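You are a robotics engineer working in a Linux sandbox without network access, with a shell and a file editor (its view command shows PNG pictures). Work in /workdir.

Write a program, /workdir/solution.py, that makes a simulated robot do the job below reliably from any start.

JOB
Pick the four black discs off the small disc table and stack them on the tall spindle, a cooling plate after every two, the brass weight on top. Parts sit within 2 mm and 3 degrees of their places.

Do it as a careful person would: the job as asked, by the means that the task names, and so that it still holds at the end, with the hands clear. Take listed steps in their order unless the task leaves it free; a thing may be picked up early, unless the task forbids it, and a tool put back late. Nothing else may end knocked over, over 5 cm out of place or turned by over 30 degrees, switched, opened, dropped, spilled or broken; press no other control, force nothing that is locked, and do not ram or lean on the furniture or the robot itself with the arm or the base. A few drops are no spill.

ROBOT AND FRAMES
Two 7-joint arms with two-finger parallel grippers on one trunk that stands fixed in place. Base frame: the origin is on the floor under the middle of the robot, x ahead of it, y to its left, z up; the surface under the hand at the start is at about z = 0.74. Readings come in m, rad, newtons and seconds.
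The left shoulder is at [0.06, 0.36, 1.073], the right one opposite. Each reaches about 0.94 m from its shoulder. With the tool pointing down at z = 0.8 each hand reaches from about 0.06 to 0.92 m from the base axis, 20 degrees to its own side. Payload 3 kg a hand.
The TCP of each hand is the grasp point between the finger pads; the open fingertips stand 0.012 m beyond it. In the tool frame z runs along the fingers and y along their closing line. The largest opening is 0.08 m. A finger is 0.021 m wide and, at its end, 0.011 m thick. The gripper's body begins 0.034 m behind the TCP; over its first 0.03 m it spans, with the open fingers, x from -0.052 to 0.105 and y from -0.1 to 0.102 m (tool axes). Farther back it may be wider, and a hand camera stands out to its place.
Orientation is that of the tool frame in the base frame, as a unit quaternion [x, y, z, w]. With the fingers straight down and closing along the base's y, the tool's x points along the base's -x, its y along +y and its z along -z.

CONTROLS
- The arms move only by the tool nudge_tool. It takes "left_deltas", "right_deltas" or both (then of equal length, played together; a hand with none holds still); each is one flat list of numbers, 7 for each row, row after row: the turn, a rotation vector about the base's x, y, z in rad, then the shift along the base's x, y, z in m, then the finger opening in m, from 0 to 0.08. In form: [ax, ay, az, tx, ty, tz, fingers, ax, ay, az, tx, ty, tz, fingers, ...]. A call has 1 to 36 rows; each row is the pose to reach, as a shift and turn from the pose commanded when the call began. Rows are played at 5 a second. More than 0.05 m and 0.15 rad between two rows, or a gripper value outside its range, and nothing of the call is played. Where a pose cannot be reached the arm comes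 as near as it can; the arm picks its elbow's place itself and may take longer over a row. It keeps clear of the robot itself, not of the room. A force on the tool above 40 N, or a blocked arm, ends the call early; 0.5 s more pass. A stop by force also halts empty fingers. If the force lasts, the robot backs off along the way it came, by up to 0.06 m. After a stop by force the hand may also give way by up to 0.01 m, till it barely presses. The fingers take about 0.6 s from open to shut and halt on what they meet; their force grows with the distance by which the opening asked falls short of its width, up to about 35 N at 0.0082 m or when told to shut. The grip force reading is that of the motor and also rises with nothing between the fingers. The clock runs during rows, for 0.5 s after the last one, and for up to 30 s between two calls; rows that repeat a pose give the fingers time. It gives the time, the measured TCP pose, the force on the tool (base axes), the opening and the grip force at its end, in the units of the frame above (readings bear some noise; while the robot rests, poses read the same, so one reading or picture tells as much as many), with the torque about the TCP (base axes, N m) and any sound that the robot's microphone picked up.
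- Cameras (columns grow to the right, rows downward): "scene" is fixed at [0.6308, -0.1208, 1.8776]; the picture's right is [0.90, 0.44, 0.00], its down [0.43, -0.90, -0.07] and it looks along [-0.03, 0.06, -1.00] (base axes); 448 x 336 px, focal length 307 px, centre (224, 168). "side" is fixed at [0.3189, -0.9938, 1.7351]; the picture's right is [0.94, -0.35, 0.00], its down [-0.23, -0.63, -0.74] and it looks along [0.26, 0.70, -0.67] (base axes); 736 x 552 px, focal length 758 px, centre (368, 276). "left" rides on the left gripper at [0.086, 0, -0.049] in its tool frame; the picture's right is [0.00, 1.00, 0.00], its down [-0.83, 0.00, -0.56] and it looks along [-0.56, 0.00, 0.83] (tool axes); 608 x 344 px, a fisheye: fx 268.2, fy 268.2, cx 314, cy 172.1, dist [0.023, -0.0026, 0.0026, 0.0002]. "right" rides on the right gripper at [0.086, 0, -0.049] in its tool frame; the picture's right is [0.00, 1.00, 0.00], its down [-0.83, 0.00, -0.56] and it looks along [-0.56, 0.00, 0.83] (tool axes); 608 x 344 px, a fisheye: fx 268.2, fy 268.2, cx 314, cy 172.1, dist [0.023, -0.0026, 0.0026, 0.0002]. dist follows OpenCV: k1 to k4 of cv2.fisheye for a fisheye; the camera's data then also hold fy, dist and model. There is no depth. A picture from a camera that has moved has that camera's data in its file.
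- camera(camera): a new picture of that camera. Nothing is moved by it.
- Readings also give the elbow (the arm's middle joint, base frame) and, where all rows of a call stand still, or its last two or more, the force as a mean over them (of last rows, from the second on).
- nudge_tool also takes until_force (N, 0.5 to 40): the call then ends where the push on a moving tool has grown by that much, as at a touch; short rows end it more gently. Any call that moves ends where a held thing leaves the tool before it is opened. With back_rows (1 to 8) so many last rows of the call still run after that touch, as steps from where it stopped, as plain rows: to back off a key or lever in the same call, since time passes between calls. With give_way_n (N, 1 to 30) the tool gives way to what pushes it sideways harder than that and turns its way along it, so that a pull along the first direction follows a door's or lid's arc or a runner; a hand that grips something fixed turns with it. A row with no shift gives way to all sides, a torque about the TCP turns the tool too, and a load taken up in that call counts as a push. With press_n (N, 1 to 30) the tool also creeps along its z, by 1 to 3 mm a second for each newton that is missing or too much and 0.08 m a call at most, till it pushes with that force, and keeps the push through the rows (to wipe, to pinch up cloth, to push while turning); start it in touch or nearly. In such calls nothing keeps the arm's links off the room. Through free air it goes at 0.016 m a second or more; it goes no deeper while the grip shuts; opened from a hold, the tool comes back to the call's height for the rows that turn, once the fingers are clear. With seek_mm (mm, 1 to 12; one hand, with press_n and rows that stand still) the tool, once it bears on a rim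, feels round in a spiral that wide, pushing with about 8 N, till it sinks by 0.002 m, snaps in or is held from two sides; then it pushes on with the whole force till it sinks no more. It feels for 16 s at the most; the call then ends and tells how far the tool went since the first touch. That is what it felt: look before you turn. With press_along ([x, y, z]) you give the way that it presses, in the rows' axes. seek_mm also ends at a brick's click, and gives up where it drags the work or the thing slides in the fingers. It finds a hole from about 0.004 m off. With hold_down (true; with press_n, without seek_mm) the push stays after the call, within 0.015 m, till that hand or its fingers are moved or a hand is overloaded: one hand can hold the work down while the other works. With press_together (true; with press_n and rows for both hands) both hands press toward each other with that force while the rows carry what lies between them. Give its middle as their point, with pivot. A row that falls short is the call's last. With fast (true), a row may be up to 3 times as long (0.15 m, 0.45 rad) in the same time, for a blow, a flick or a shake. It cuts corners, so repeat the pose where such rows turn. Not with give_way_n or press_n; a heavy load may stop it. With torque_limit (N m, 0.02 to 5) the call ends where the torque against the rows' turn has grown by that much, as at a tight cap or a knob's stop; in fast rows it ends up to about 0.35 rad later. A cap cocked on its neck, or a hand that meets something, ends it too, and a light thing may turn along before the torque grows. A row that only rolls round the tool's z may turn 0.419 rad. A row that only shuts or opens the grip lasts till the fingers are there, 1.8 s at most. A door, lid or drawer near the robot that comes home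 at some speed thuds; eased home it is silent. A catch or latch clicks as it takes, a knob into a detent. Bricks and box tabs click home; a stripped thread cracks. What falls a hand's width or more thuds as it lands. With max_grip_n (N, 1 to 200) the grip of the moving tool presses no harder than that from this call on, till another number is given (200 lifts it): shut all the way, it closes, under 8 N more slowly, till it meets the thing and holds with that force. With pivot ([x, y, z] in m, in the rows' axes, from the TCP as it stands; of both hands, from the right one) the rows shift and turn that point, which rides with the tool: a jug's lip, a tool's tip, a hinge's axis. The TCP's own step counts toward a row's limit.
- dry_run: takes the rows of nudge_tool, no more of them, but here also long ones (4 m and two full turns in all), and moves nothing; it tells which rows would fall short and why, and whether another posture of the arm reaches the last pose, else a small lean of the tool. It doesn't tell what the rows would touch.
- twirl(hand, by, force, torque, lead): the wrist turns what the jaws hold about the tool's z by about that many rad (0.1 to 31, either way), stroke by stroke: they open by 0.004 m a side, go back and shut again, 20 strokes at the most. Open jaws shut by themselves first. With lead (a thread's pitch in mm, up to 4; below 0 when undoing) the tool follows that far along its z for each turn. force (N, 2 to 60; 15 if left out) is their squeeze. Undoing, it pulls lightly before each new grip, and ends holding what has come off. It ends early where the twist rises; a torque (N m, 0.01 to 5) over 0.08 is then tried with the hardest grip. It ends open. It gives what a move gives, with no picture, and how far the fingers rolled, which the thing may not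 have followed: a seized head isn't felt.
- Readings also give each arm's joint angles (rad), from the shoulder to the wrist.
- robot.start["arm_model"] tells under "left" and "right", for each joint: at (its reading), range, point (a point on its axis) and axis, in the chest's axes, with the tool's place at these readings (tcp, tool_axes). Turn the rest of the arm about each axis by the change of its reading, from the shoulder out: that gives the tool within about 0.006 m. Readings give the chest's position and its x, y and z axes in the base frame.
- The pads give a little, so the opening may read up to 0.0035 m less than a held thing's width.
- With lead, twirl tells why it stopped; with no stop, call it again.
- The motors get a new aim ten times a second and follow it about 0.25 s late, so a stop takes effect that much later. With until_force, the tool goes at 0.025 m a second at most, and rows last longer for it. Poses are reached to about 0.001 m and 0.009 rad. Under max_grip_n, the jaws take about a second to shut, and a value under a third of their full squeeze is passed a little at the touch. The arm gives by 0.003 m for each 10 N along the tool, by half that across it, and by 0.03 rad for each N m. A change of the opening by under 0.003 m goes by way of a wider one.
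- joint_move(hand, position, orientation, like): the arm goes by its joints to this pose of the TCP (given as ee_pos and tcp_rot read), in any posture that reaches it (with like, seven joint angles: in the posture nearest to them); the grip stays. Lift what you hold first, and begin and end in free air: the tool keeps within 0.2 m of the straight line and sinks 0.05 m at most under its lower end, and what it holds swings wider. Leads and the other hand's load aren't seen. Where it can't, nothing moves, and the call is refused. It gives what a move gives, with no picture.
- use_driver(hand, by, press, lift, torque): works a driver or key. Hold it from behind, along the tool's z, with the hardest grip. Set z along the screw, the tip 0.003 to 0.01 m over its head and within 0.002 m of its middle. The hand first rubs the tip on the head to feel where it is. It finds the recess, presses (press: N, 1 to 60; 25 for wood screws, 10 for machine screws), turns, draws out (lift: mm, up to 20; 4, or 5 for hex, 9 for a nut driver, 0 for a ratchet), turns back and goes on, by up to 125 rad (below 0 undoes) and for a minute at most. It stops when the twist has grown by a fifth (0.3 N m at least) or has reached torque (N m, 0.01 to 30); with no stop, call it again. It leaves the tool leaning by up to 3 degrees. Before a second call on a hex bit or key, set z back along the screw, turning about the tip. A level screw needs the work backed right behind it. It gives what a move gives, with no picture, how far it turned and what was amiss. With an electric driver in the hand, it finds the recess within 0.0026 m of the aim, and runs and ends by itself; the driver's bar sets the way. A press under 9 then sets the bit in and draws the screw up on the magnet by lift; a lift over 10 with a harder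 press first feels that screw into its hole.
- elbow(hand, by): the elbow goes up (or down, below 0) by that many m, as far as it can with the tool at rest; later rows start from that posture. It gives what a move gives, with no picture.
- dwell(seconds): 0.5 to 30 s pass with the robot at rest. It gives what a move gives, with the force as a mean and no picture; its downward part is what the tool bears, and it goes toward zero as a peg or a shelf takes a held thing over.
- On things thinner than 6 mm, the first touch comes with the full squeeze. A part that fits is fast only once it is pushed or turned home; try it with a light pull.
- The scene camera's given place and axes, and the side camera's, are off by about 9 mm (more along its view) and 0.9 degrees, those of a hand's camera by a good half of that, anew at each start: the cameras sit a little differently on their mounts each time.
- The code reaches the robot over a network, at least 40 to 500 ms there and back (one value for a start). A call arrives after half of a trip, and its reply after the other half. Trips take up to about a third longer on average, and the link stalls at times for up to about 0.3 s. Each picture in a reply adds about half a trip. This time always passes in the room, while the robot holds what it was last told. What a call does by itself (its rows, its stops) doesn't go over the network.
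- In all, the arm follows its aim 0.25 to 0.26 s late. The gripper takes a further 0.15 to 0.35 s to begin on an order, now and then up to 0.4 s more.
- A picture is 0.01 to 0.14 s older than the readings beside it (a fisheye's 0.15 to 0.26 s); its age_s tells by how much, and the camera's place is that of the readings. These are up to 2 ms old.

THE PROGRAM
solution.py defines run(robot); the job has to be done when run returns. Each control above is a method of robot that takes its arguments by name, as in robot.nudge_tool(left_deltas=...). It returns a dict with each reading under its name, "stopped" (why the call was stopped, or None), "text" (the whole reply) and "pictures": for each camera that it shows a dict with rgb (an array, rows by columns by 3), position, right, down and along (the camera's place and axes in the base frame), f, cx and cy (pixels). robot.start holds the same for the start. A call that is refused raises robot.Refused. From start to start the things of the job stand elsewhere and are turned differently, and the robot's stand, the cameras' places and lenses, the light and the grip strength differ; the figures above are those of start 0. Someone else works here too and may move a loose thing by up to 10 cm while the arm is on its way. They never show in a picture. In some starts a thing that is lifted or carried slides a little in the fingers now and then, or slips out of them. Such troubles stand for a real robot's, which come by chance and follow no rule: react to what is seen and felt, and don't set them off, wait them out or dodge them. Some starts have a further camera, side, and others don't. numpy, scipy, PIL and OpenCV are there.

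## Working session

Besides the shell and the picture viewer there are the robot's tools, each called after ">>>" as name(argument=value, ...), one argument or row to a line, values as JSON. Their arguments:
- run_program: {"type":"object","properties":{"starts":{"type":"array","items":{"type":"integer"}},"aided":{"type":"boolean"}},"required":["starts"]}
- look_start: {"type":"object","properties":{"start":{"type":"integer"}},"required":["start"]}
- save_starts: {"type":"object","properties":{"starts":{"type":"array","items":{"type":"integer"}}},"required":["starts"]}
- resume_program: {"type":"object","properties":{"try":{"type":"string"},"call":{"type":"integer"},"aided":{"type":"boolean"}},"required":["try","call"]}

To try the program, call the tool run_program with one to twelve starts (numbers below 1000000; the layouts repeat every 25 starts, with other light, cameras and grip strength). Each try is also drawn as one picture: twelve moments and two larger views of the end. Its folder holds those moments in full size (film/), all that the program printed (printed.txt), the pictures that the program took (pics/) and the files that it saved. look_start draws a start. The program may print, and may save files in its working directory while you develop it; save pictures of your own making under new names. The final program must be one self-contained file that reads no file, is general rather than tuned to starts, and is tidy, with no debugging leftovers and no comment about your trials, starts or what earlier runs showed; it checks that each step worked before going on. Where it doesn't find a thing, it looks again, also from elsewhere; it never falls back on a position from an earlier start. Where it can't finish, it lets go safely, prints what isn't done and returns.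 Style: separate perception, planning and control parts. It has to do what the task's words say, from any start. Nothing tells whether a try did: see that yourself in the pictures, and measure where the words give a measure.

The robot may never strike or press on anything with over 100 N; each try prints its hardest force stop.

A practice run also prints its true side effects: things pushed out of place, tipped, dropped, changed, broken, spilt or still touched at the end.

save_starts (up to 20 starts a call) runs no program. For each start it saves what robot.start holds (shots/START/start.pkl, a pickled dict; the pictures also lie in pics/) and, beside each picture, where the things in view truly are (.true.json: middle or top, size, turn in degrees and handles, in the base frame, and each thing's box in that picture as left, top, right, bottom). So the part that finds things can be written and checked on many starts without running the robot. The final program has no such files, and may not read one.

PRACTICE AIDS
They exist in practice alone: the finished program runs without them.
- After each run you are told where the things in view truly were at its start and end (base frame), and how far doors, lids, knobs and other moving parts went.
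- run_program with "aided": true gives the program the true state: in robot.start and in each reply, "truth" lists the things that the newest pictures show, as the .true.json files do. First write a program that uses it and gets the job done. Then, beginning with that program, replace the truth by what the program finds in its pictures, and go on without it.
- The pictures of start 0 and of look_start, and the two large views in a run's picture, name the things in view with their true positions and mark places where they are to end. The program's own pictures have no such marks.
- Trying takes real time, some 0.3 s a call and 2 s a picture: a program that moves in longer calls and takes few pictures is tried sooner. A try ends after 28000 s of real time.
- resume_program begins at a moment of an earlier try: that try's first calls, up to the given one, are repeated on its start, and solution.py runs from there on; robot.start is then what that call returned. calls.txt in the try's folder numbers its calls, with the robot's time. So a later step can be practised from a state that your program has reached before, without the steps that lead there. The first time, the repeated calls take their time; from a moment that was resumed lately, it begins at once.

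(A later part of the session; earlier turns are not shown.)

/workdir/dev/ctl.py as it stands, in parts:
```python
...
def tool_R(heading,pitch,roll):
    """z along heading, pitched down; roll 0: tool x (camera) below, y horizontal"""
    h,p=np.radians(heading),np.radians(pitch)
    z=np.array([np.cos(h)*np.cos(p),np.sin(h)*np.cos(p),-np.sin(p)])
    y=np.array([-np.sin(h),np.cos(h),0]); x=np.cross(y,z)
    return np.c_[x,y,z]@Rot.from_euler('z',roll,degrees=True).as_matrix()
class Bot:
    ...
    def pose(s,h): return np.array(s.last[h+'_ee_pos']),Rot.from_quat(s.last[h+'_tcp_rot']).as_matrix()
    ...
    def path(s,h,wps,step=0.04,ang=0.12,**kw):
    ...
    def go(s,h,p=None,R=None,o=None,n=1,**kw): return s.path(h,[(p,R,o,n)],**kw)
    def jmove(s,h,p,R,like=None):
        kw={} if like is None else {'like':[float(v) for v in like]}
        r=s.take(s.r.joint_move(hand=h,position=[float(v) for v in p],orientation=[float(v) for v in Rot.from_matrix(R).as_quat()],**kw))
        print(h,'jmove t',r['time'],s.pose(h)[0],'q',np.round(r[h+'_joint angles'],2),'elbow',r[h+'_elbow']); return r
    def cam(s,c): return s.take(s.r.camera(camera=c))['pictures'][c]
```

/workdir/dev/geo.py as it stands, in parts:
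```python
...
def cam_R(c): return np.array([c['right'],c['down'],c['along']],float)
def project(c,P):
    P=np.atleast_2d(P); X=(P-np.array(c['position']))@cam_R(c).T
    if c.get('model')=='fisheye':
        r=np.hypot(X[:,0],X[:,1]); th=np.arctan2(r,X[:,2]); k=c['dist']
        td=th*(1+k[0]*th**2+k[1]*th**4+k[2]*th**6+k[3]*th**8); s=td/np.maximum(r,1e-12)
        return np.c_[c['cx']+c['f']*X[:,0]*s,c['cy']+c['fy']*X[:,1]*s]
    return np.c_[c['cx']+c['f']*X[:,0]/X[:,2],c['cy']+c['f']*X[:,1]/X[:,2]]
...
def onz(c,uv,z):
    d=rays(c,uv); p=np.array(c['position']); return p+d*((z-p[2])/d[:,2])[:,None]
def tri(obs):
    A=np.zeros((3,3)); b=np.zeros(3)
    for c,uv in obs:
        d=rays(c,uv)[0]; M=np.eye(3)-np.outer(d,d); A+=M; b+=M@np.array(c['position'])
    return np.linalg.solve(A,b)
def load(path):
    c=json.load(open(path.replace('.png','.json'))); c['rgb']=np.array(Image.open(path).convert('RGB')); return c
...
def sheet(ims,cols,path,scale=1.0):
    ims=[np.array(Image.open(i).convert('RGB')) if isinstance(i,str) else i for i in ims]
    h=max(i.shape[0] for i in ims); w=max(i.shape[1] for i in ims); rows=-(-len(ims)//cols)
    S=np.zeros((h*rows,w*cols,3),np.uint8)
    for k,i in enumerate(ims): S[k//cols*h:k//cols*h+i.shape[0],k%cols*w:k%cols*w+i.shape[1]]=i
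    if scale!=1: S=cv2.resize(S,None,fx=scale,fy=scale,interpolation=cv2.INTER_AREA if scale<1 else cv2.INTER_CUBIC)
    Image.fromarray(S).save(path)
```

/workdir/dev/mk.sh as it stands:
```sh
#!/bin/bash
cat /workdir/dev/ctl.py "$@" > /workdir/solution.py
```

View /workdir/tmp/s.png

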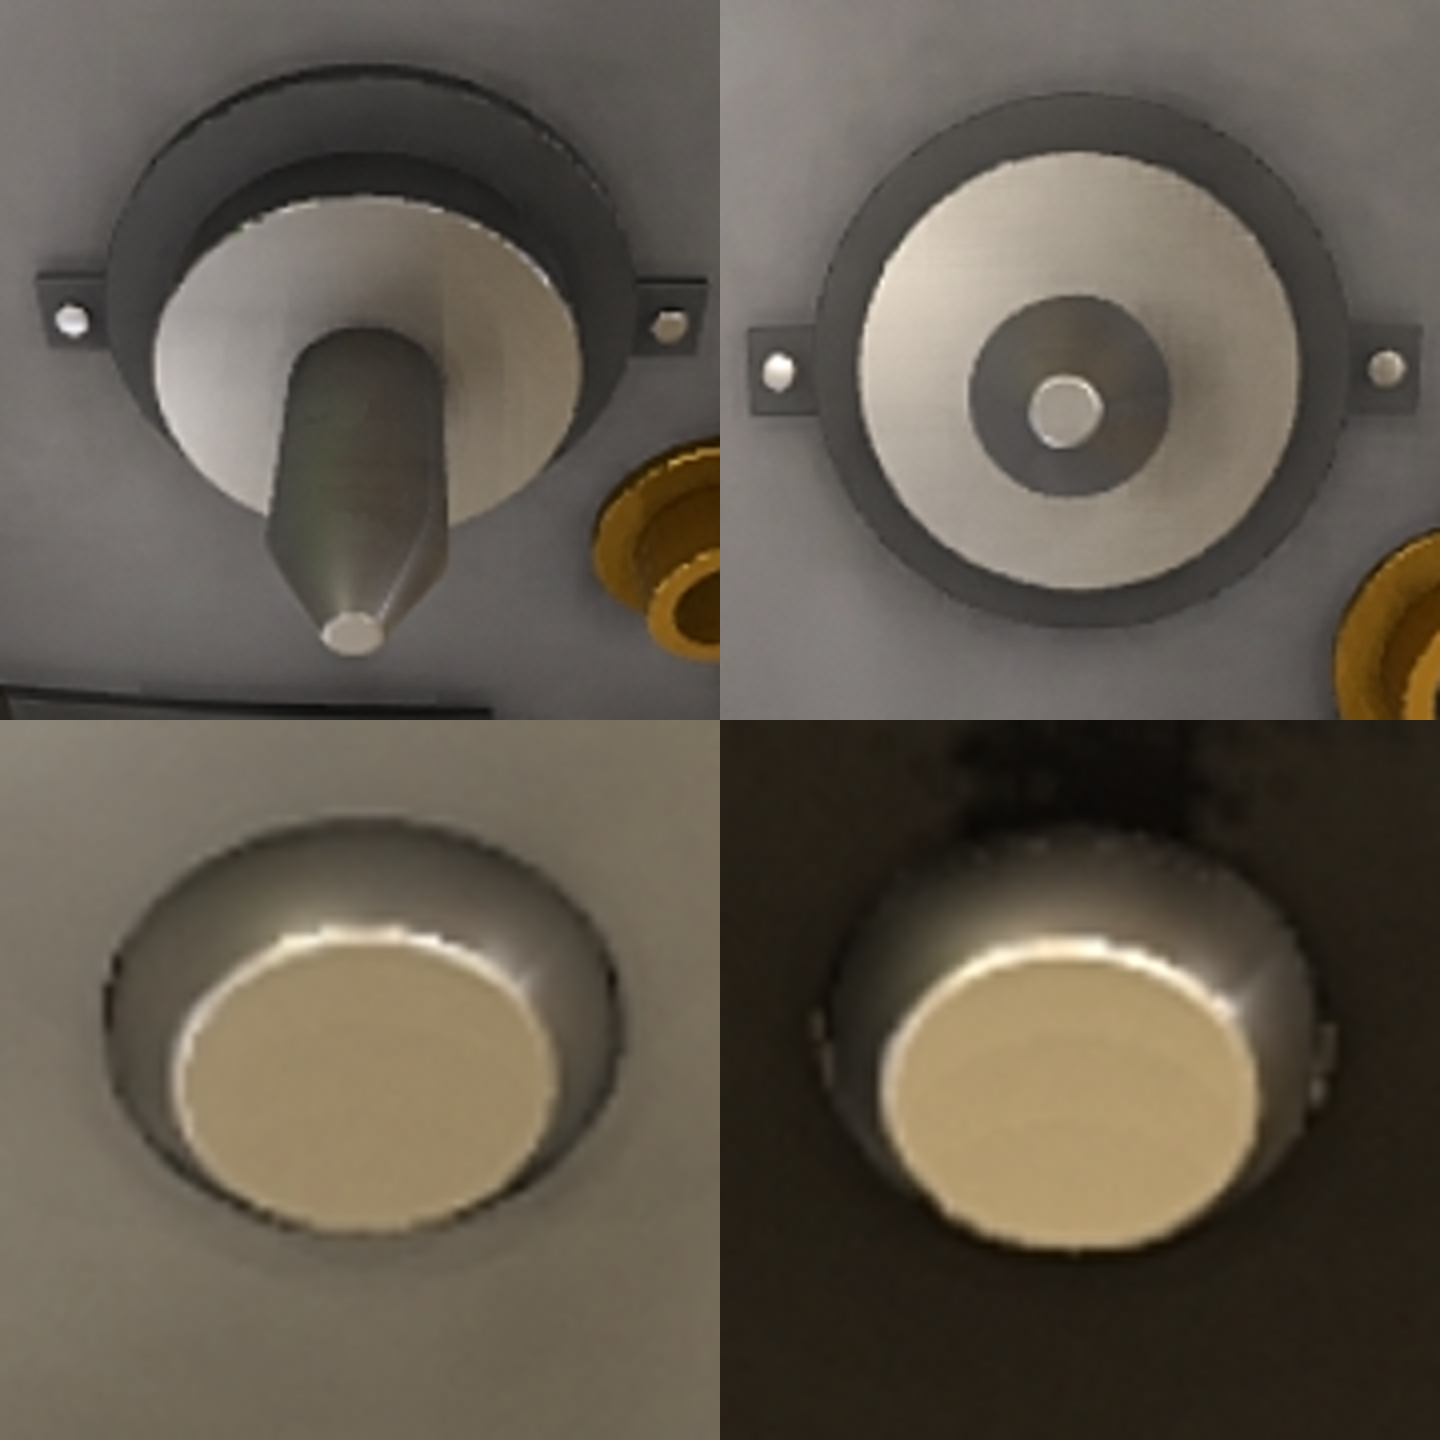

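```bash
cd /workdir; cat >> dev/geo.py <<'EOF'
from scipy.ndimage import map_coordinates, gaussian_filter
from scipy.spatial.transform import Rotation as Rot
from scipy.optimize import least_squares
def corrected(c,m):
    d=dict(c); R=cam_R(c); d['position']=np.array(c['position'])+m[:3]@R
    R2=Rot.from_rotvec(m[3:]).as_matrix().T@R; d['right'],d['down'],d['along']=R2; return d
def circ(ctr,r,n=90):
    a=np.arange(n)*2*np.pi/n; return np.array(ctr)+r*np.c_[np.cos(a),np.sin(a),0*a]
def edges(c,ctr,r,w=6,n=90,thr=4):
    g=gaussian_filter(c['rgb'].astype(float).mean(2),0.7)
    uv=project(c,circ(ctr,r,n)); t=np.roll(uv,-1,0)-np.roll(uv,1,0); nn=np.c_[t[:,1],-t[:,0]]; nn/=np.linalg.norm(nn,axis=1)[:,None]
    s=np.arange(-w,w+.01,.25); P=uv[:,None]+nn[:,None]*s[None,:,None]
    v=map_coordinates(g,[P[...,1],P[...,0]],order=3,cval=np.nan); d=np.abs(np.gradient(v,axis=1))*4
    ok=np.isfinite(d).all(1); d=np.nan_to_num(d); k=d.argmax(1); ok&=(d.max(1)>thr)&(k>0)&(k<len(s)-1)
    return P[np.arange(n),k][ok]
def resid(c,uv,ctr,r):
    p=onz(c,uv,ctr[2]); d=p-ctr; q=np.array(ctr)+d/np.linalg.norm(d,axis=1)[:,None]*r
    t=np.c_[-d[:,1],d[:,0],0*d[:,0]]; a=project(c,q); b=project(c,q+t*1e-3)-a; b/=np.linalg.norm(b,axis=1)[:,None]
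    e=uv-a; return e[:,0]*b[:,1]-e[:,1]*b[:,0]
EOF
cat > tmp/a.py <<'EOF'
import sys; sys.path.insert(0,'dev')
from geo import *
np.set_printoptions(precision=4,suppress=True)
P='runs/005_start0/pics/%03d_%s.png'
cs={k:load(P%(k,'right')) for k in (3,6,8,10,15,18,20,22)}
D=[([.579,.077,.814],.0875),([.579,.284,.814],.0875),([.786,.077,.814],.0875),([.786,-.13,.8145],.089),([.786,-.34,.8145],.089)]
m=np.zeros(6)
for w in (10,5,3,2):
    obs=[(c,edges(corrected(c,m),np.array(a),r,w),np.array(a),r) for c in cs.values() for a,r in D]
    obs=[o for o in obs if len(o[1])>15]
    f=lambda m:np.concatenate([resid(corrected(c,m),uv,a,r) for c,uv,a,r in obs])
    s=least_squares(f,m,loss='cauchy',f_scale=0.7,x_scale=0.01); m=s.x; print(m,np.median(abs(s.fun)))
cs={k:corrected(c,m) for k,c in cs.items()}
pickle.dump(cs,open('tmp/cs.pkl','wb'))
def fit(name,x,keys,ws=(4,2,2)):
    x=np.array(x,float)
    for w in ws:
        obs=[(cs[k],edges(cs[k],x[:3],x[3],w)) for k in keys]; obs=[o for o in obs if len(o[1])>8]
        s=least_squares(lambda x:np.concatenate([resid(c,uv,x[:3],x[3]) for c,uv in obs]),x,loss='cauchy',f_scale=0.5,x_scale=0.01); x=s.x
    print(name,x,np.median(abs(s.fun)).round(2)); return x
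tip=tri([(cs[3],(305,93)),(cs[6],(912-608,137)),(cs[8],(1522-1216,253)),(cs[15],(1522-1216,631-344)),(cs[22],(1323-1216,712-688))]);print(tip)
t=fit('tip',[*tip,.0055],(3,6,8,15,22))
p=fit('platform',[*tip[:2],.775,.05],(3,6,8,10,15,22),(8,4,2,2))
b=fit('base',[*tip[:2],.748,.07],(3,6,8,10,15,22),(6,4,2,2))
c=fit('cone',[*tip[:2],.83,.0175],(6,),(4,2,2))
pg=fit('pegtop',[.786,-.13,.820,.012],(3,6,18,20),(3,2,2))
h=fit('hole',[.786,-.13,.8145,.0178],(3,6,18,20),(2,1.5,1.5))
w1=fit('wtop',[.66,-.035,.774,.027],(3,6,8,18,22),(4,2,2))
w2=fit('whole',[.66,-.035,.774,.018],(3,6,8,18,22),(3,2,2))
w3=fit('wfl',[.66,-.035,.746,.04],(3,6,8,18,22),(4,2,2))
tb=fit('table',[.6825,.1805,.765,.2],(3,6,8,15,18,20,22),(12,8,4,2,2))
ims=[]
for k in (8,10,22,15):
    im=cv2.resize(cs[k]['rgb'],None,fx=3,fy=3,interpolation=cv2.INTER_CUBIC)
    for x in (t,p,b,c,w1,w2,w3,tb,[*p[:3],.0172],[*t[:2],.828,.0172]):
        for u,v in project(cs[k],circ(x[:3],x[3],60)): cv2.circle(im,(int(u*3+1),int(v*3+1)),1,(255,0,0),-1)
    ims.append(im[:,560:1480] if k!=22 else im[:,200:1120])
sheet(ims,2,'tmp/s.png',0.8)
EOF
python3 tmp/a.py
```

```text
[-0.0042  0.0027  0.0023  0.0064 -0.0083 -0.0059] 0.8166982010541529
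[-0.0044  0.0027  0.0025  0.0058 -0.008  -0.006 ] 0.6792395961091733
[-0.0043  0.0027  0.0024  0.0057 -0.0082 -0.0061] 0.7133165840406493
[-0.0042  0.0027  0.0024  0.0056 -0.0085 -0.0063] 0.5540072858894252
[ 0.5781 -0.1455  0.8481]
tip [ 0.5784 -0.1456  0.8479  0.006 ] 0.28
platform [ 0.5781 -0.1452  0.7726  0.052 ] 0.5
base [ 0.5787 -0.1455  0.7424  0.0721] 0.47
cone [  14.9303   -5.2571 -141.4546   13.5651] 0.13
pegtop [ 0.7889 -0.1301  0.8183  0.0141] 0.28
hole [ 0.7867 -0.1302  0.8149  0.0186] 0.38
wtop [ 0.6612 -0.0341  0.7714  0.0272] 0.47
whole [ 0.6613 -0.0345  0.7724  0.0194] 0.26
wfl [ 0.6613 -0.0341  0.7425  0.04  ] 0.49
table [0.6838 0.1825 0.7529 0.1902] 0.29
```

View /workdir/tmp/s.png

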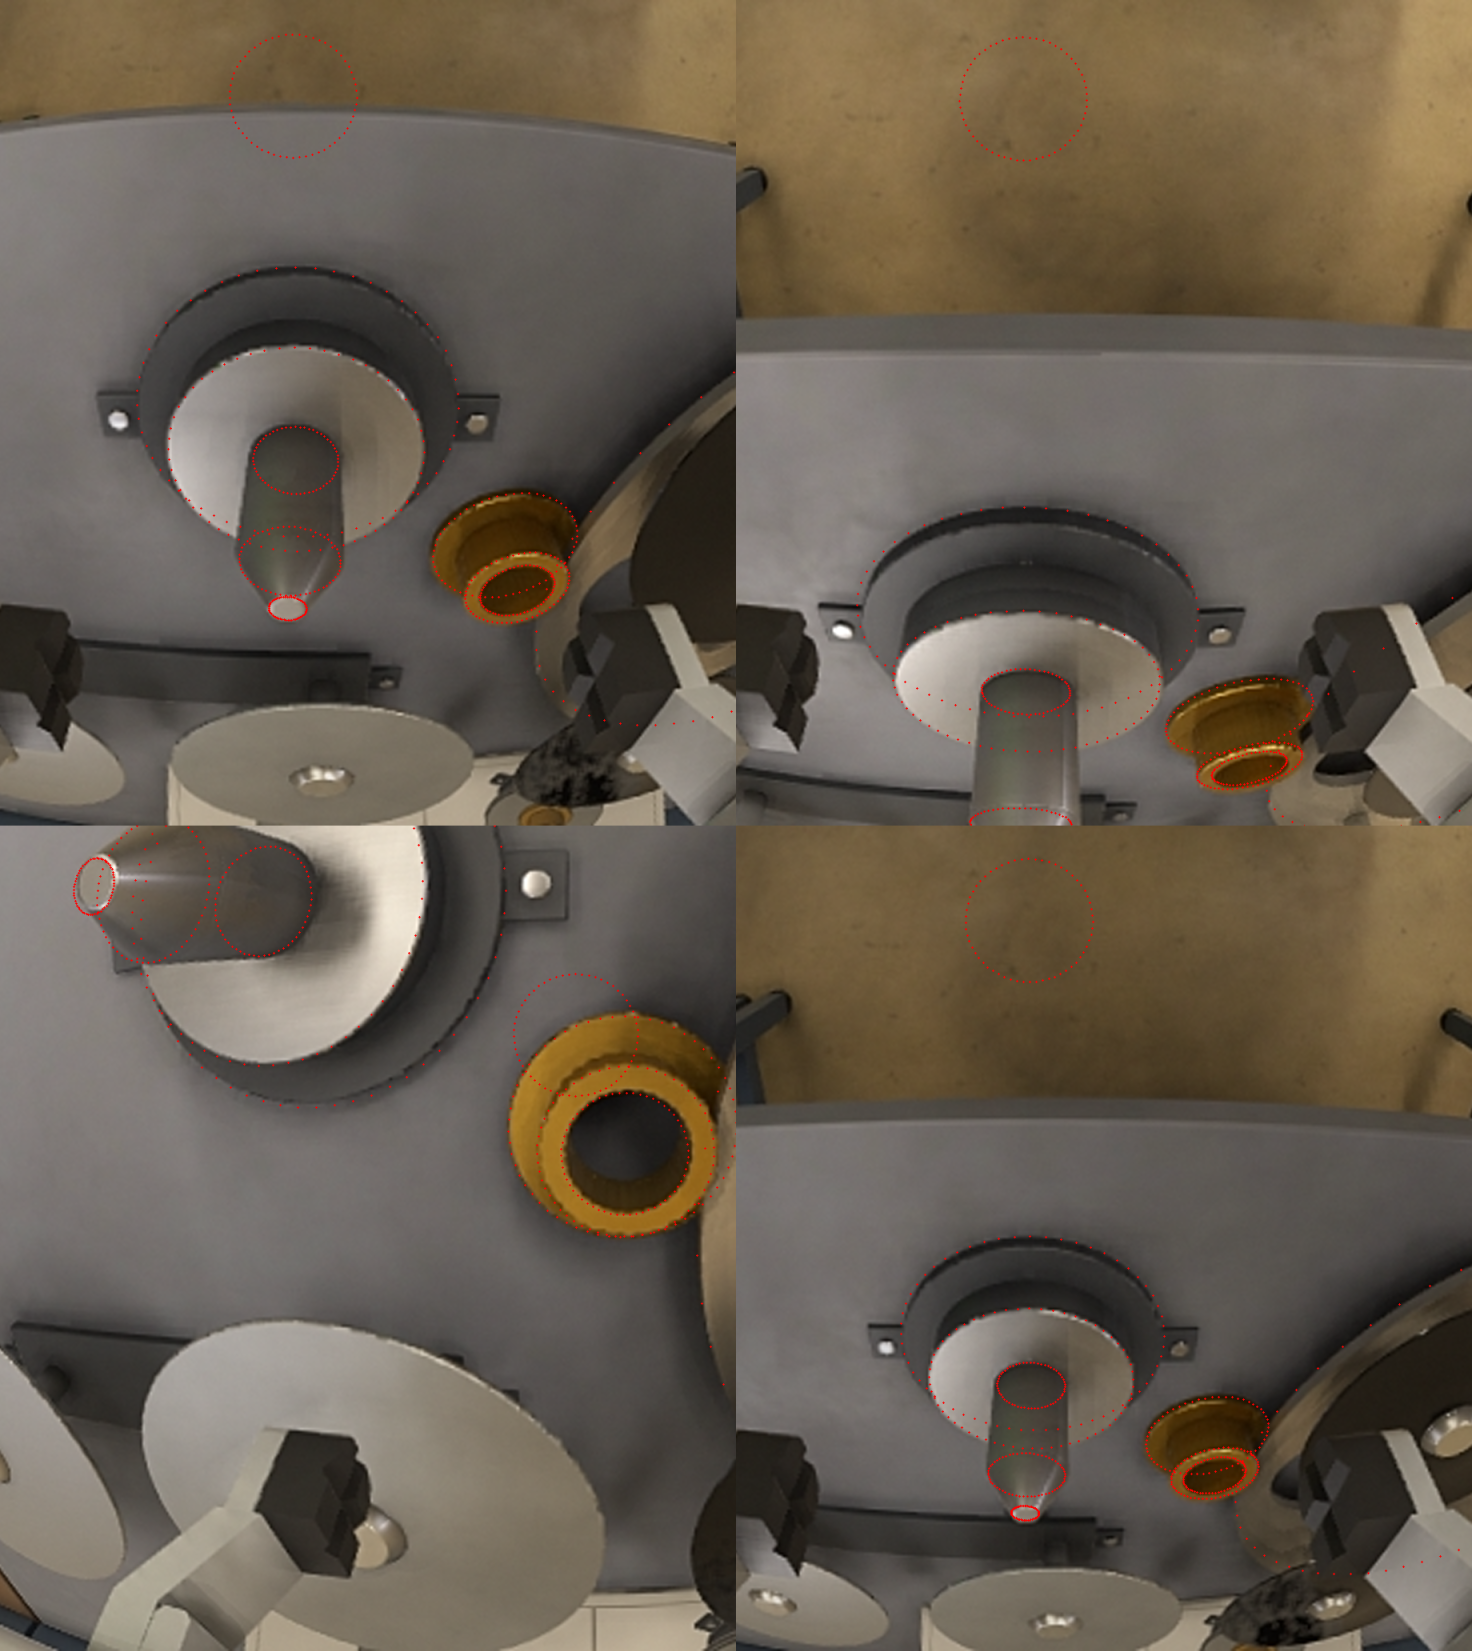

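```bash
cd /workdir; cat > dev/kin.py <<'EOF'
import numpy as np, pickle
from scipy.spatial.transform import Rotation as Rot
def skew(a): return np.array([[0,-a[2],a[1]],[a[2],0,-a[0]],[-a[1],a[0],0]])
class Kin:
    def __init__(s,m,chest):
        s.at=np.array(m['at']); s.lim=np.array(m['range']); s.pt=np.array(m['point'])+chest
        ax=np.array(m['axis']); s.ax=ax/np.linalg.norm(ax,axis=1)[:,None]
        s.tcp=np.array(m['tcp'])+chest; s.R=Rot.from_matrix(np.array(m['tool_axes']).T).as_matrix()
        s.K=[skew(a) for a in s.ax]; s.K2=[k@k for k in s.K]
    def fk(s,q):
        R=np.eye(3); t=np.zeros(3); pts=np.empty((7,3)); axs=np.empty((7,3))
        for i,d in enumerate(q-s.at):
            pts[i]=R@s.pt[i]+t; axs[i]=R@s.ax[i]
            R=R@(np.eye(3)+np.sin(d)*s.K[i]+(1-np.cos(d))*s.K2[i]); t=pts[i]-R@s.pt[i]
        return R@s.tcp+t,R@s.R,pts,axs
    def margin(s,q): return np.minimum(q-s.lim[:,0],s.lim[:,1]-q)
    def ik(s,p,R,q,it=60,push=0.0):
        q=np.array(q,float)
        for k in range(it):
            p1,R1,pts,axs=s.fk(q); E=R@R1.T
            e=np.r_[p-p1,Rot.from_matrix(E).as_rotvec()*0.3]
            J=np.vstack([np.cross(axs,p1-pts).T,0.3*axs.T])
            Ji=J.T@np.linalg.inv(J@J.T+1e-4*np.eye(6)); dq=Ji@e
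            if push and k<it-10:
                g=1/(q-s.lim[:,0]+.1)**3-1/(s.lim[:,1]-q+.1)**3; n=np.linalg.svd(J)[2][-1]; dq=dq+n*np.clip(push*(n@g),-.1,.1)
            elif np.abs(e).max()<1e-5: break
            dq*=min(1,0.4/np.abs(dq).max()); q=np.clip(q+dq,s.lim[:,0],s.lim[:,1])
        return q,np.linalg.norm(e)
EOF
cat > tmp/a.py <<'EOF'
import sys; sys.path.insert(0,'dev')
from kin import *; from ctl import *
np.set_printoptions(precision=2,suppress=True,linewidth=200)
st=pickle.load(open('runs/004_start0/start_full.pkl','rb'))
K={h:Kin(st['arm_model'][h],np.array(st['chest position'])) for h in ('left','right')}
rng=np.random.default_rng(0)
def sols(h,c,hd,pitch,roll,z):
    k=K[h]; R=tool_R(hd,pitch,roll); d=np.array([np.cos(np.radians(hd)),np.sin(np.radians(hd))])
    p=np.r_[np.array(c)-0.075*d,z]; out=[]
    for t in range(8):
        q0=k.at.copy(); q0[4]=rng.uniform(-2.6,2.6); q0[6]=rng.uniform(-3.4,1.8); q0[2]=rng.uniform(-1,1); q0[1]=0.5
        q,e=k.ik(p,R,q0,50,0.02)
        if e<1e-3:
            pts=k.fk(q)[2]
            if pts[3,2]>0.95 and not any(np.abs(q-o[1]).max()<0.5 for o in out): out.append((k.margin(q).min(),q,pts[3],pts[5]))
    return sorted(out,key=lambda o:-o[0])
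for name,c in [('A',(.579,.284)),('D',(.786,.077)),('S',(.578,-.145))]:
    for hd in (-100,-75,-45,-15,15):
        for roll in (90,-90):
            o=sols('left',c,hd,20,roll,0.84)
            print(name,hd,roll,' | '.join('%.2f %s el%s w%.2f'%(a[0],a[1],a[2],a[3][2]) for a in o[:1]))
EOF
time python3 tmp/a.py
```

```text
A -100 90 0.24 [-1.4   1.47  1.21  1.93 -0.26  1.14 -3.41] el[0.19 0.66 1.08] w0.93
A -100 -90 1.01 [-0.18  0.71 -0.16  1.85  1.05  1.6  -1.1 ] el[0.32 0.42 1.26] w0.98
A -75 90 0.29 [-1.66  1.43  1.16  2.35 -0.25  0.56 -3.31] el[0.11 0.68 1.08] w0.92
A -75 -90 0.80 [ 0.51  0.75 -0.88  2.24  1.68  1.75 -1.18] el[0.31 0.29 1.27] w0.99
A -45 90 0.34 [-0.63  0.35  0.38  2.58  1.99  1.    1.74] el[0.22 0.44 1.34] w0.99
A -45 -90 0.47 [-1.1   0.48  0.82  2.56  1.93  0.81 -1.48] el[0.2  0.51 1.33] w0.99
A -15 90 0.04 [-1.42  0.84  1.12  2.72  2.82  0.85  0.82] el[0.17 0.6  1.26] w0.97
A -15 -90 0.04 [-1.42  0.83  1.12  2.72  2.82  0.85 -2.32] el[0.17 0.6  1.26] w0.97
A 15 90 0.34 [ 0.67  0.27 -0.24  2.69 -2.39  1.04  1.49] el[0.2  0.27 1.36] w0.99
A 15 -90 0.36 [ 1.15  0.35 -0.67  2.67 -2.37  0.94 -1.54] el[0.18 0.23 1.35] w0.99
D -100 90 0.20 [-0.41  1.51  1.02  0.91  0.16  1.24 -3.44] el[0.38 0.42 1.05] w0.94
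D -100 -90 0.45 [-0.06  1.28  0.19  0.86  1.02  1.44 -0.54] el[0.39 0.36 1.09] w0.95
D -75 90 0.25 [-0.77  1.48  1.18  1.67  0.09  0.42 -3.34] el[0.34 0.53 1.07] w0.93
D -75 -90 0.85 [ 0.02  0.88  0.1   1.57  1.55  1.03 -0.82] el[0.36 0.34 1.21] w0.97
D -45 90 0.59 [-0.51  1.01  0.89  1.75  2.27  0.32  1.46] el[0.35 0.45 1.2 ] w0.99
D -45 -90 0.52 [ 0.1   0.71  0.17  1.85  2.34  0.69 -1.22] el[0.33 0.32 1.26] w0.99
D -15 90 
D -15 -90 
D 15 90 0.89 [ 0.99  0.84 -0.52  1.76 -1.82  0.61  1.09] el[0.25 0.14 1.23] w0.98
D 15 -90 0.82 [ 0.49  0.75  0.08  1.79 -2.05  0.9  -2.17] el[0.3  0.22 1.25] w0.98
S -100 90 0.26 [-0.53  1.47  1.19  1.87  0.01  0.39 -3.33] el[0.37 0.45 1.07] w0.93
S -100 -90 0.94 [ 0.23  0.79  0.28  1.76  1.45  0.98 -0.91] el[0.33 0.27 1.24] w0.98
S -75 90 0.53 [-0.32  1.04  1.03  1.92  2.    0.28  1.55] el[0.36 0.39 1.19] w0.99
S -75 -90 0.76 [ 0.09  0.7   0.54  1.99  2.1   0.64 -1.32] el[0.31 0.29 1.27] w0.99
S -45 90 
S -45 -90 
S -15 90 0.58 [ 0.8   0.61  0.16  2.05 -2.28  0.93  1.12] el[0.22 0.17 1.29] w0.99
S -15 -90 0.62 [ 0.96  0.6  -0.01  2.04 -2.24  0.86 -1.97] el[0.2  0.16 1.29] w0.99
S 15 90 0.93 [ 1.04  0.8   0.07  1.71 -1.56  1.2   0.89] el[0.2  0.11 1.23] w0.97
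S 15 -90 
real	0m2.306s
user	0m2.385s
sys	0m0.040s
```

```bash
cd /workdir; cat > tmp/e2.py <<'EOF'
def run(robot):
    b=Bot(robot)
    b.go('left',[0.45,0.40,1.1])
    P=np.array([0.58,-0.36,0.0])
    b.go('right',P+[0,0,0.76]); b.go('right',P+[0,0,0.745],until_force=3,n=4); b.go('right',P+[0,0,1.0])
    for roll,like in ((90,[-0.18,0.71,-0.16,1.85,1.05,1.6,-1.1]),(-90,[-0.63,0.35,0.38,2.58,1.99,1.,1.74])):
        b.jmove('right',P+[0,0,0.95],tool_R(70,20,roll),like)
        for pitch in (0,10,20,30,40,50,60):
            t=np.radians(pitch); z=0.74+max(0.102*np.cos(t)-0.034*np.sin(t),0.06*np.cos(t)+0.012*np.sin(t))
            b.go('right',P+[0,0,z+0.02],tool_R(70,pitch,roll))
            if pitch==20: b.cam('side'); b.cam('right')
            print('PITCH',pitch,'box z',round(z,4))
            b.go('right',P+[0,0,z-0.02],until_force=3,n=16)
            b.go('right',P+[0,0,z+0.04])
        b.go('right',P+[0,0,1.0])
EOF
dev/mk.sh tmp/e2.py
```

```text
(no output)
```

>>> run_program(
  starts=[0],
  aided=true,
)

```text
start 0: the program ran to its end; ended at 92 s after 54 calls; force stops 0; side effects: none; picture: runs/006_start0/film.png
truly, at the start (base frame, m): black disc middle [0.579, 0.284, 0.813], turned -90.0 degrees; black disc middle [0.579, 0.077, 0.813], turned -90.0 degrees; small cooling plate middle [0.786, -0.13, 0.813], turned -90.0 degrees; black disc middle [0.786, 0.284, 0.813], turned -90.0 degrees; black disc middle [0.786, 0.077, 0.813], turned -90.0 degrees; small cooling plate middle [0.786, -0.34, 0.813], turned -90.0 degrees; brass ring weight middle [0.66, -0.035, 0.757], turned -172.0 degrees
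truly, at the end (base frame, m): black disc middle [0.579, 0.284, 0.813], turned -90.0 degrees; black disc middle [0.579, 0.077, 0.813], turned -90.0 degrees; small cooling plate middle [0.786, -0.13, 0.813], turned -90.0 degrees; black disc middle [0.786, 0.284, 0.813], turned -90.0 degrees; black disc middle [0.786, 0.077, 0.813], turned -90.0 degrees; small cooling plate middle [0.786, -0.34, 0.813], turned -90.0 degrees; brass ring weight middle [0.66, -0.035, 0.757], turned -172.0 degrees
.1   2.36 -0.32  0.33 -3.09]
PITCH 40 box z 0.7963
STOPPED stopped in row 10 (right hand): the force on the tool changed by as much as was asked; the commanded pose now lies on the row's line, as far along as the tool got
  >> stopped in row 10 (right hand): the force on the tool changed by as much as was asked; the commanded pose now lies on the row's line, as far along as the tool got
right t 78.0 at [ 0.5794 -0.3592  0.7954] err 19.1 0.1 F [0.3, 0.3, 0.3] T [-0.01, -0.03, 0.01] op 0.0797 0.1 q [-1.42  1.17  1.05  2.35 -0.34  0.3  -3.1 ]
right t 79.1 at [ 0.5789 -0.3614  0.8345] err 2.5 0.3 F [0.1, 0.5, 0.0] T [0.03, -0.01, 0.01] op 0.0797 0.0 q [-1.48  1.11  1.14  2.39 -0.32  0.35 -3.05]
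right t 80.2 at [ 0.5814 -0.3588  0.8074] err 1.9 0.3 F [0.2, 0.5, 0.0] T [-0.06, 0.0, 0.01] op 0.0797 0.1 q [-1.32  0.97  1.03  2.37 -0.35  0.28 -2.95]
PITCH 50 box z 0.7878
STOPPED stopped in row 13 (right hand): the force on the tool changed by as much as was asked; the commanded pose now lies on the row's line, as far along as the tool got
  >> stopped in row 13 (right hand): the force on the tool changed by as much as was asked; the commanded pose now lies on the row's line, as far along as the tool got
right t 83.5 at [ 0.5794 -0.3589  0.7827] err 15.0 0.3 F [0.2, 0.2, 0.9] T [0.0, -0.01, -0.01] op 0.0796 0.0 q [-1.28  1.01  0.97  2.35 -0.38  0.25 -2.96]
right t 84.7 at [ 0.5808 -0.3596  0.8255] err 2.4 0.2 F [0.9, 0.7, 0.0] T [0.03, -0.01, 0.01] op 0.0797 0.1 q [-1.36  0.95  1.08  2.39 -0.36  0.31 -2.92]
right t 85.8 at [ 0.5814 -0.3607  0.8015] err 1.9 0.4 F [0.0, 0.7, 0.4] T [-0.01, 0.0, 0.02] op 0.0797 0.1 q [-1.18  0.82  0.94  2.37 -0.4   0.27 -2.82]
PITCH 60 box z 0.7804
STOPPED stopped in row 12 (right hand): the force on the tool changed by as much as was asked; the commanded pose now lies on the row's line, as far along as the tool got
  >> stopped in row 12 (right hand): the force on the tool changed by as much as was asked; the commanded pose now lies on the row's line, as far along as the tool got
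right t 88.9 at [ 0.5784 -0.361   0.7771] err 16.8 0.2 F [0.0, -0.4, 1.1] T [0.0, 0.08, 0.01] op 0.0796 0.1 q [-1.13  0.86  0.87  2.35 -0.43  0.23 -2.82]
right t 90.0 at [ 0.5796 -0.3589  0.8179] err 2.8 0.2 F [-0.3, 0.2, -0.1] T [0.02, 0.03, 0.04] op 0.0797 0.1 q [-1.22  0.79  1.    2.38 -0.4   0.3  -2.8 ]
right t 91.8 at [ 0.5813 -0.3605  1.0015] err 2.0 0.0 F [-0.1, 0.1, -1.9] T [0.03, 0.0, 0.02] op 0.0797 0.0 q [-1.71  0.65  1.62  2.38 -0.23  0.68 -2.74]
```

```bash
cd /workdir; grep -A3 PITCH runs/006_start0/printed.txt | grep -v -e STOPPED -e '>>' -e '^--' | cut -c1-60 | paste - - ; grep -e jmove runs/006_start0/printed.txt; sed -n 5p runs/006_start0/printed.txt; cat >> dev/ctl.py <<'EOF'
_LOG=open('log.txt','w')
import builtins
def print(*a,**k): builtins.print(*a,file=_LOG,flush=True)
EOF
python3 -c "
import sys,glob; sys.path.insert(0,'dev')
from geo import *
f=sorted(glob.glob('runs/006_start0/pics/*.png'))[4:]
sheet([f[0],f[2],f[1],f[3]],2,'tmp/s.png')
"
```

```text
PITCH 0 box z 0.842	right t 14.7 at [ 0.5794 -0.3607  0.8467] err 24.7 0.4 F [0.
PITCH 10 box z 0.8345	right t 19.7 at [ 0.5797 -0.3596  0.8319] err 17.4 0.0 F [0.
PITCH 20 box z 0.8242	right t 25.6 at [ 0.5786 -0.3586  0.8226] err 18.5 0.2 F [-0
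PITCH 30 box z 0.8113	right t 30.7 at [ 0.5788 -0.3612  0.8104] err 19.1 0.0 F [0.
PITCH 40 box z 0.7963	right t 35.6 at [ 0.5796 -0.3607  0.7942] err 17.9 0.2 F [-0
PITCH 50 box z 0.7878	right t 41.1 at [ 0.5787 -0.3621  0.782 ] err 14.5 0.6 F [0.
PITCH 60 box z 0.7804	right t 46.3 at [ 0.5798 -0.3596  0.7765] err 16.1 0.2 F [-0
PITCH 0 box z 0.842	right t 57.6 at [ 0.5793 -0.3594  0.8506] err 28.6 0.5 F [-0
PITCH 10 box z 0.8345	right t 62.3 at [ 0.5823 -0.3611  0.8356] err 21.2 0.1 F [-0
PITCH 20 box z 0.8242	right t 67.8 at [ 0.5789 -0.3619  0.8233] err 19.2 0.2 F [-1
PITCH 30 box z 0.8113	right t 73.0 at [ 0.5789 -0.3594  0.8094] err 18.1 0.2 F [-0
PITCH 40 box z 0.7963	right t 78.0 at [ 0.5794 -0.3592  0.7954] err 19.1 0.1 F [0.
PITCH 50 box z 0.7878	right t 83.5 at [ 0.5794 -0.3589  0.7827] err 15.0 0.3 F [0.
PITCH 60 box z 0.7804	right t 88.9 at [ 0.5784 -0.361   0.7771] err 16.8 0.2 F [0.
right jmove t 11.1 [ 0.5802 -0.3598  0.9509] q [-0.03  0.25 -0.31  2.31  1.42  1.34 -0.95] elbow [0.2135, -0.39, 1.3625]
right jmove t 54.2 [ 0.5808 -0.3603  0.9498] q [-1.77  1.64  1.38  2.39 -0.68  0.64 -2.78] elbow [0.077, -0.6854, 1.0356]
right t 6.1 at [ 0.5796 -0.3594  0.7521] err 7.1 0.1 F [-0.7, -0.3, 0.5] T [0.0, 0.01, -0.02] op 0.0797 0.0 q [ 0.01  0.55 -0.01  2.28  0.01  0.31 -0.01]
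```

View /workdir/tmp/s.png

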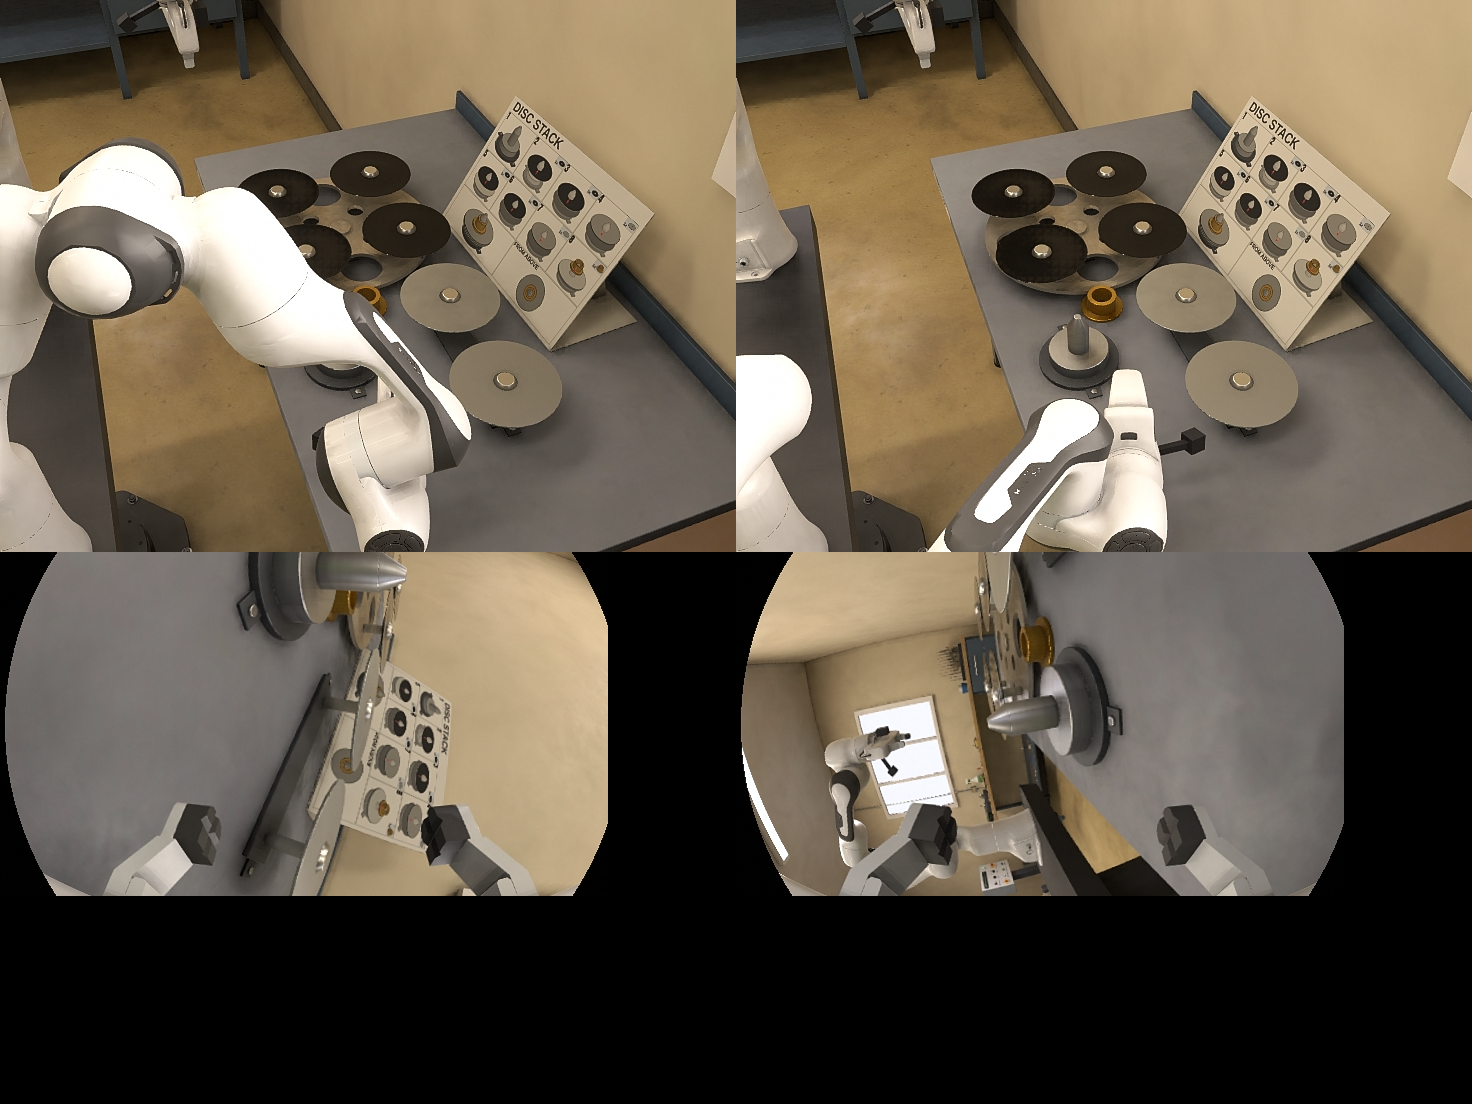

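```bash
cd /workdir; cat > tmp/e3.py <<'EOF'
def pad_pose(c,hd,roll,pitch,dist,z,op,zp=-0.004):
    R=tool_R(hd,pitch,roll); u=np.array([np.cos(np.radians(hd)),np.sin(np.radians(hd)),0])
    P=np.r_[c[:2],z]-dist*u; up=R[:,1]*np.sign(R[2,1])
    return P+up*op/2-R[:,2]*zp,R,op
def show(b,h,name,near):
    ts=[t for t in b.truth if t['name']==name]
    if not ts: print('   no truth'); return
    t=min(ts,key=lambda t:np.linalg.norm(np.array(t['centre'])-near)); p,R=b.pose(h)
    print('   TRUTH',t['centre'],'tilt',t['tilt'],t['foot_top_z'],'in tool',R.T@(np.array(t['centre'])-p))
def transfer(b,K,h,name,c,Rd,hd,hs,roll,S,top,seed,first,pics=()):
    def tr():
        p,R=b.pose(h); show(b,h,name,p+0.08*R[:,2])
        for k in pics: b.cam(k)
    th=25
    pre=pad_pose(c,hd,roll,th,Rd+0.03,0.92,0.08)
    if first:
        q,e=K[h].ik(pre[0],pre[1],seed,80,0.02); print('ik',q,e)
        b.jmove(h,pre[0],pre[1],q)
    b.path(h,[pre,pad_pose(c,hd,roll,th,Rd+0.03,0.808,0.08)])
    b.path(h,[pad_pose(c,hd,roll,th,Rd,0.808,0.08)+(3,)]); tr()
    b.path(h,[pad_pose(c,hd,roll,th,Rd-0.001,0.826,0.08)+(4,)]); tr()
    b.path(h,[pad_pose(c,hd,roll,th,Rd-0.005,0.845,0.04)+(5,),pad_pose(c,hd,roll,th,Rd-0.011,0.862,0.0)+(5,),(None,None,0,3)]); tr()
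    b.path(h,[pad_pose(c,hd,roll,th,Rd-0.011,0.93,0.0)+(4,),pad_pose(c,hd,roll,14,Rd,0.93,0.0)]); b.cam('scene'); tr()
    p,R=b.pose(h); t=min([t for t in b.truth if t['name']==name],key=lambda t:np.linalg.norm(np.array(t['centre'])-p-0.08*R[:,2])); off=R.T@(np.array(t['centre'])-p)
    R=tool_R(hs,14,roll)
    b.path(h,[(np.r_[S,0.91]-R@off,R),(np.r_[S,0.86]-R@off,R,0,3)],step=0.03); tr()
    b.path(h,[(np.r_[S,0.86]-R@off,R,0,1)]); tr()
    b.path(h,[(np.r_[S,0.83]-R@off,R,0,6)],until_force=4); tr()
    b.path(h,[pad_pose(S,hs,roll,14,Rd-0.002,0.835,0.03)+(5,)]); tr()
    b.path(h,[pad_pose(S,hs,roll,18,Rd-0.002,0.815,0.08)+(6,)]); tr()
    b.path(h,[pad_pose(S,hs,roll,28,Rd,top+0.022,0.08)+(6,)]); tr()
    b.path(h,[pad_pose(S,hs,roll,28,Rd+0.03,top+0.022,0.08)+(6,)]); tr()
    b.path(h,[pad_pose(S,hs,roll,25,Rd+0.03,0.92,0.08)])
def run(robot):
    b=Bot(robot); st=robot.start
    K={h:Kin(st['arm_model'][h],np.array(st['chest position'])) for h in ('left','right')}
    S=np.array([.579,-.145])
    b.go('right',[0.62,-0.42,0.95],tool_R(110,60,0))
    transfer(b,K,'left','black disc',np.array([.579,.077]),.0875,20,10,-90,S,.774,[0.9,0.6,0,2.2,-2.,0.9,-1.9],True,('right','left'))
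    transfer(b,K,'left','black disc',np.array([.786,.077]),.0875,25,10,-90,S,.776,None,False)
    b.go('left',[0.5,0.2,1.05]); b.go('right',[0.62,-0.42,1.05],tool_R(60,60,0))
    transfer(b,K,'right','small cooling plate',np.array([.786,-.34]),.089,60,75,90,S,.778,[-0.03,0.25,-0.31,2.31,1.42,1.34,-0.95],True,('side',))
EOF
dev/mk.sh dev/kin.py tmp/e3.py
```

```text
(no output)
```

>>> run_program(
  starts=[0],
  aided=true,
)

```text
start 0: the program ran to its end; ended at 109 s after 80 calls; force stops 1, the hardest at 40 N; side effects: none; picture: runs/007_start0/film.png
truly, at the start (base frame, m): black disc middle [0.579, 0.284, 0.813], turned -90.0 degrees; black disc middle [0.579, 0.077, 0.813], turned -90.0 degrees; small cooling plate middle [0.786, -0.13, 0.813], turned -90.0 degrees; black disc middle [0.786, 0.284, 0.813], turned -90.0 degrees; black disc middle [0.786, 0.077, 0.813], turned -90.0 degrees; small cooling plate middle [0.786, -0.34, 0.813], turned -90.0 degrees; brass ring weight middle [0.66, -0.035, 0.757], turned -172.0 degrees
truly, at the end (base frame, m): black disc middle [0.579, 0.284, 0.813], turned -90.0 degrees; black disc middle [0.601, 0.066, 0.812], turned -29.0 degrees; small cooling plate middle [0.786, -0.13, 0.813], turned -90.0 degrees; black disc middle [0.786, 0.284, 0.813], turned -90.0 degrees; black disc middle [0.835, 0.022, 0.786], turned -81.0 degrees; small cooling plate middle [0.847, -0.264, 0.78], turned -94.0 degrees; brass ring weight middle [0.667, -0.034, 0.757], turned -176.0 degrees
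```

```bash
cd /workdir; cut -c1-175 runs/007_start0/log.txt | head -24;  python3 -c "
import sys,glob; sys.path.insert(0,'dev')
from geo import *
f=sorted(glob.glob('runs/007_start0/pics/*.png'))[4:]
sheet(f[:8],2,'tmp/s.png')
"
```

```text
right t 4.1 at [ 0.6199 -0.42    0.9494] err 0.6 0.3 F [0.8, 0.0, 0.4] T [-0.01, -0.04, -0.02] op 0.0797 0.0 q [-0.16  0.35 -0.09  1.91  0.49  1.24 -2.42]
ik [ 0.8515  0.138   0.0352  2.402  -1.5815  1.0312 -2.2452] 2.073407337314298e-08
left jmove t 8.4 [0.4876 0.0442 0.9543] q [ 0.75  0.14  0.14  2.4  -1.58  1.05 -2.24] elbow [0.1461, 0.2666, 1.3758]
left t 10.0 at [0.4875 0.0447 0.8427] err 1.0 0.3 F [-0.8, -0.3, 1.0] T [-0.01, 0.0, -0.01] op 0.0801 0.1 q [ 0.84  0.43  0.05  2.32 -1.72  1.06 -2.  ]
left t 11.3 at [0.5162 0.0534 0.8418] err 1.0 0.0 F [0.2, -0.2, -0.1] T [-0.02, 0.01, 0.02] op 0.0801 0.0 q [ 0.8   0.45  0.02  2.28 -1.76  1.02 -2.02]
   TRUTH [0.579, 0.077, 0.813] tilt 0 [0.812, 0.814] in tool [-0.0007 -0.0023  0.073 ]
left t 13.5 at [0.5167 0.0537 0.8605] err 0.8 0.1 F [0.0, 0.8, -1.2] T [-0.02, 0.0, -0.02] op 0.0801 0.1 q [ 0.8   0.4   0.02  2.3  -1.75  1.01 -2.05]
   TRUTH [0.581, 0.077, 0.816] tilt 7 [0.802, 0.831] in tool [-0.      0.0115  0.0808]
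left t 19.5 at [0.5117 0.0529 0.8613] err 1.7 0.3 F [0.5, 0.0, 0.5] T [0.04, 0.02, -0.01] op 0.0 26.5 q [ 0.81  0.4   0.03  2.3  -1.72  1.03 -2.06]
   TRUTH [0.627, 0.097, 0.803] tilt 27 [0.748, 0.858] in tool [-0.0014  0.0007  0.1365]
left t 22.1 at [0.4995 0.0477 0.9292] err 1.2 0.4 F [0.3, 0.1, 0.8] T [-0.03, 0.0, 0.0] op 0.0 26.7 q [ 0.86  0.28  0.06  2.37 -1.73  1.22 -2.07]
   TRUTH [0.627, 0.097, 0.803] tilt 27 [0.748, 0.858] in tool [-0.0034  0.0883  0.1637]
left t 26.3 at [ 0.4436 -0.1724  0.9857] err 0.7 0.3 F [0.4, 0.5, -0.1] T [-0.04, 0.04, -0.01] op 0.0 26.2 q [ 1.03  0.47  0.21  1.92 -1.6   1.34 -2.36]
   TRUTH [0.627, 0.097, 0.803] tilt 27 [0.748, 0.858] in tool [-0.2328  0.1242  0.2645]
left t 27.9 at [ 0.4451 -0.1709  0.9846] err 1.7 0.3 F [0.1, -0.5, 0.7] T [0.02, 0.01, -0.02] op 0.0 26.9 q [ 1.03  0.47  0.21  1.92 -1.59  1.33 -2.36]
   TRUTH [0.627, 0.097, 0.803] tilt 27 [0.748, 0.858] in tool [-0.2318  0.1212  0.2635]
left t 30.5 at [ 0.4453 -0.1743  0.9542] err 2.6 0.6 F [0.2, 0.2, -0.1] T [0.04, -0.04, 0.01] op 0.0 26.9 q [ 1.04  0.53  0.2   1.91 -1.62  1.35 -2.3 ]
   TRUTH [0.627, 0.097, 0.803] tilt 27 [0.748, 0.858] in tool [-0.2361  0.0928  0.2552]
left t 32.9 at [ 0.5025 -0.1576  0.851 ] err 2.6 0.5 F [-0.1, -0.2, 0.5] T [-0.03, 0.05, -0.01] op 0.0299 0.1 q [ 0.99  0.76  0.13  1.79 -1.74  1.26 -2.19]
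   TRUTH [0.627, 0.097, 0.803] tilt 27 [0.748, 0.858] in tool [-0.2294  0.0051  0.1731]
left t 35.5 at [ 0.5095 -0.1569  0.8499] err 2.3 0.4 F [1.2, -0.2, -0.8] T [-0.01, 0.01, 0.02] op 0.0798 0.0 q [ 0.96  0.75  0.14  1.79 -1.72  1.2  -2.22]
   TRUTH [0.627, 0.097, 0.803] tilt 27 [0.748, 0.858] in tool [-0.2304 -0.0039  0.1655]
left t 38.1 at [ 0.5151 -0.1563  0.8303] err 0.9 0.5 F [0.5, 0.4, -0.2] T [0.01, 0.0, -0.01] op 0.0798 0.1 q [ 0.88  0.76  0.18  1.76 -1.63  1.05 -2.31]
   TRUTH [0.627, 0.097, 0.803] tilt 27 [0.748, 0.858] in tool [-0.2301 -0.0485  0.1488]
```

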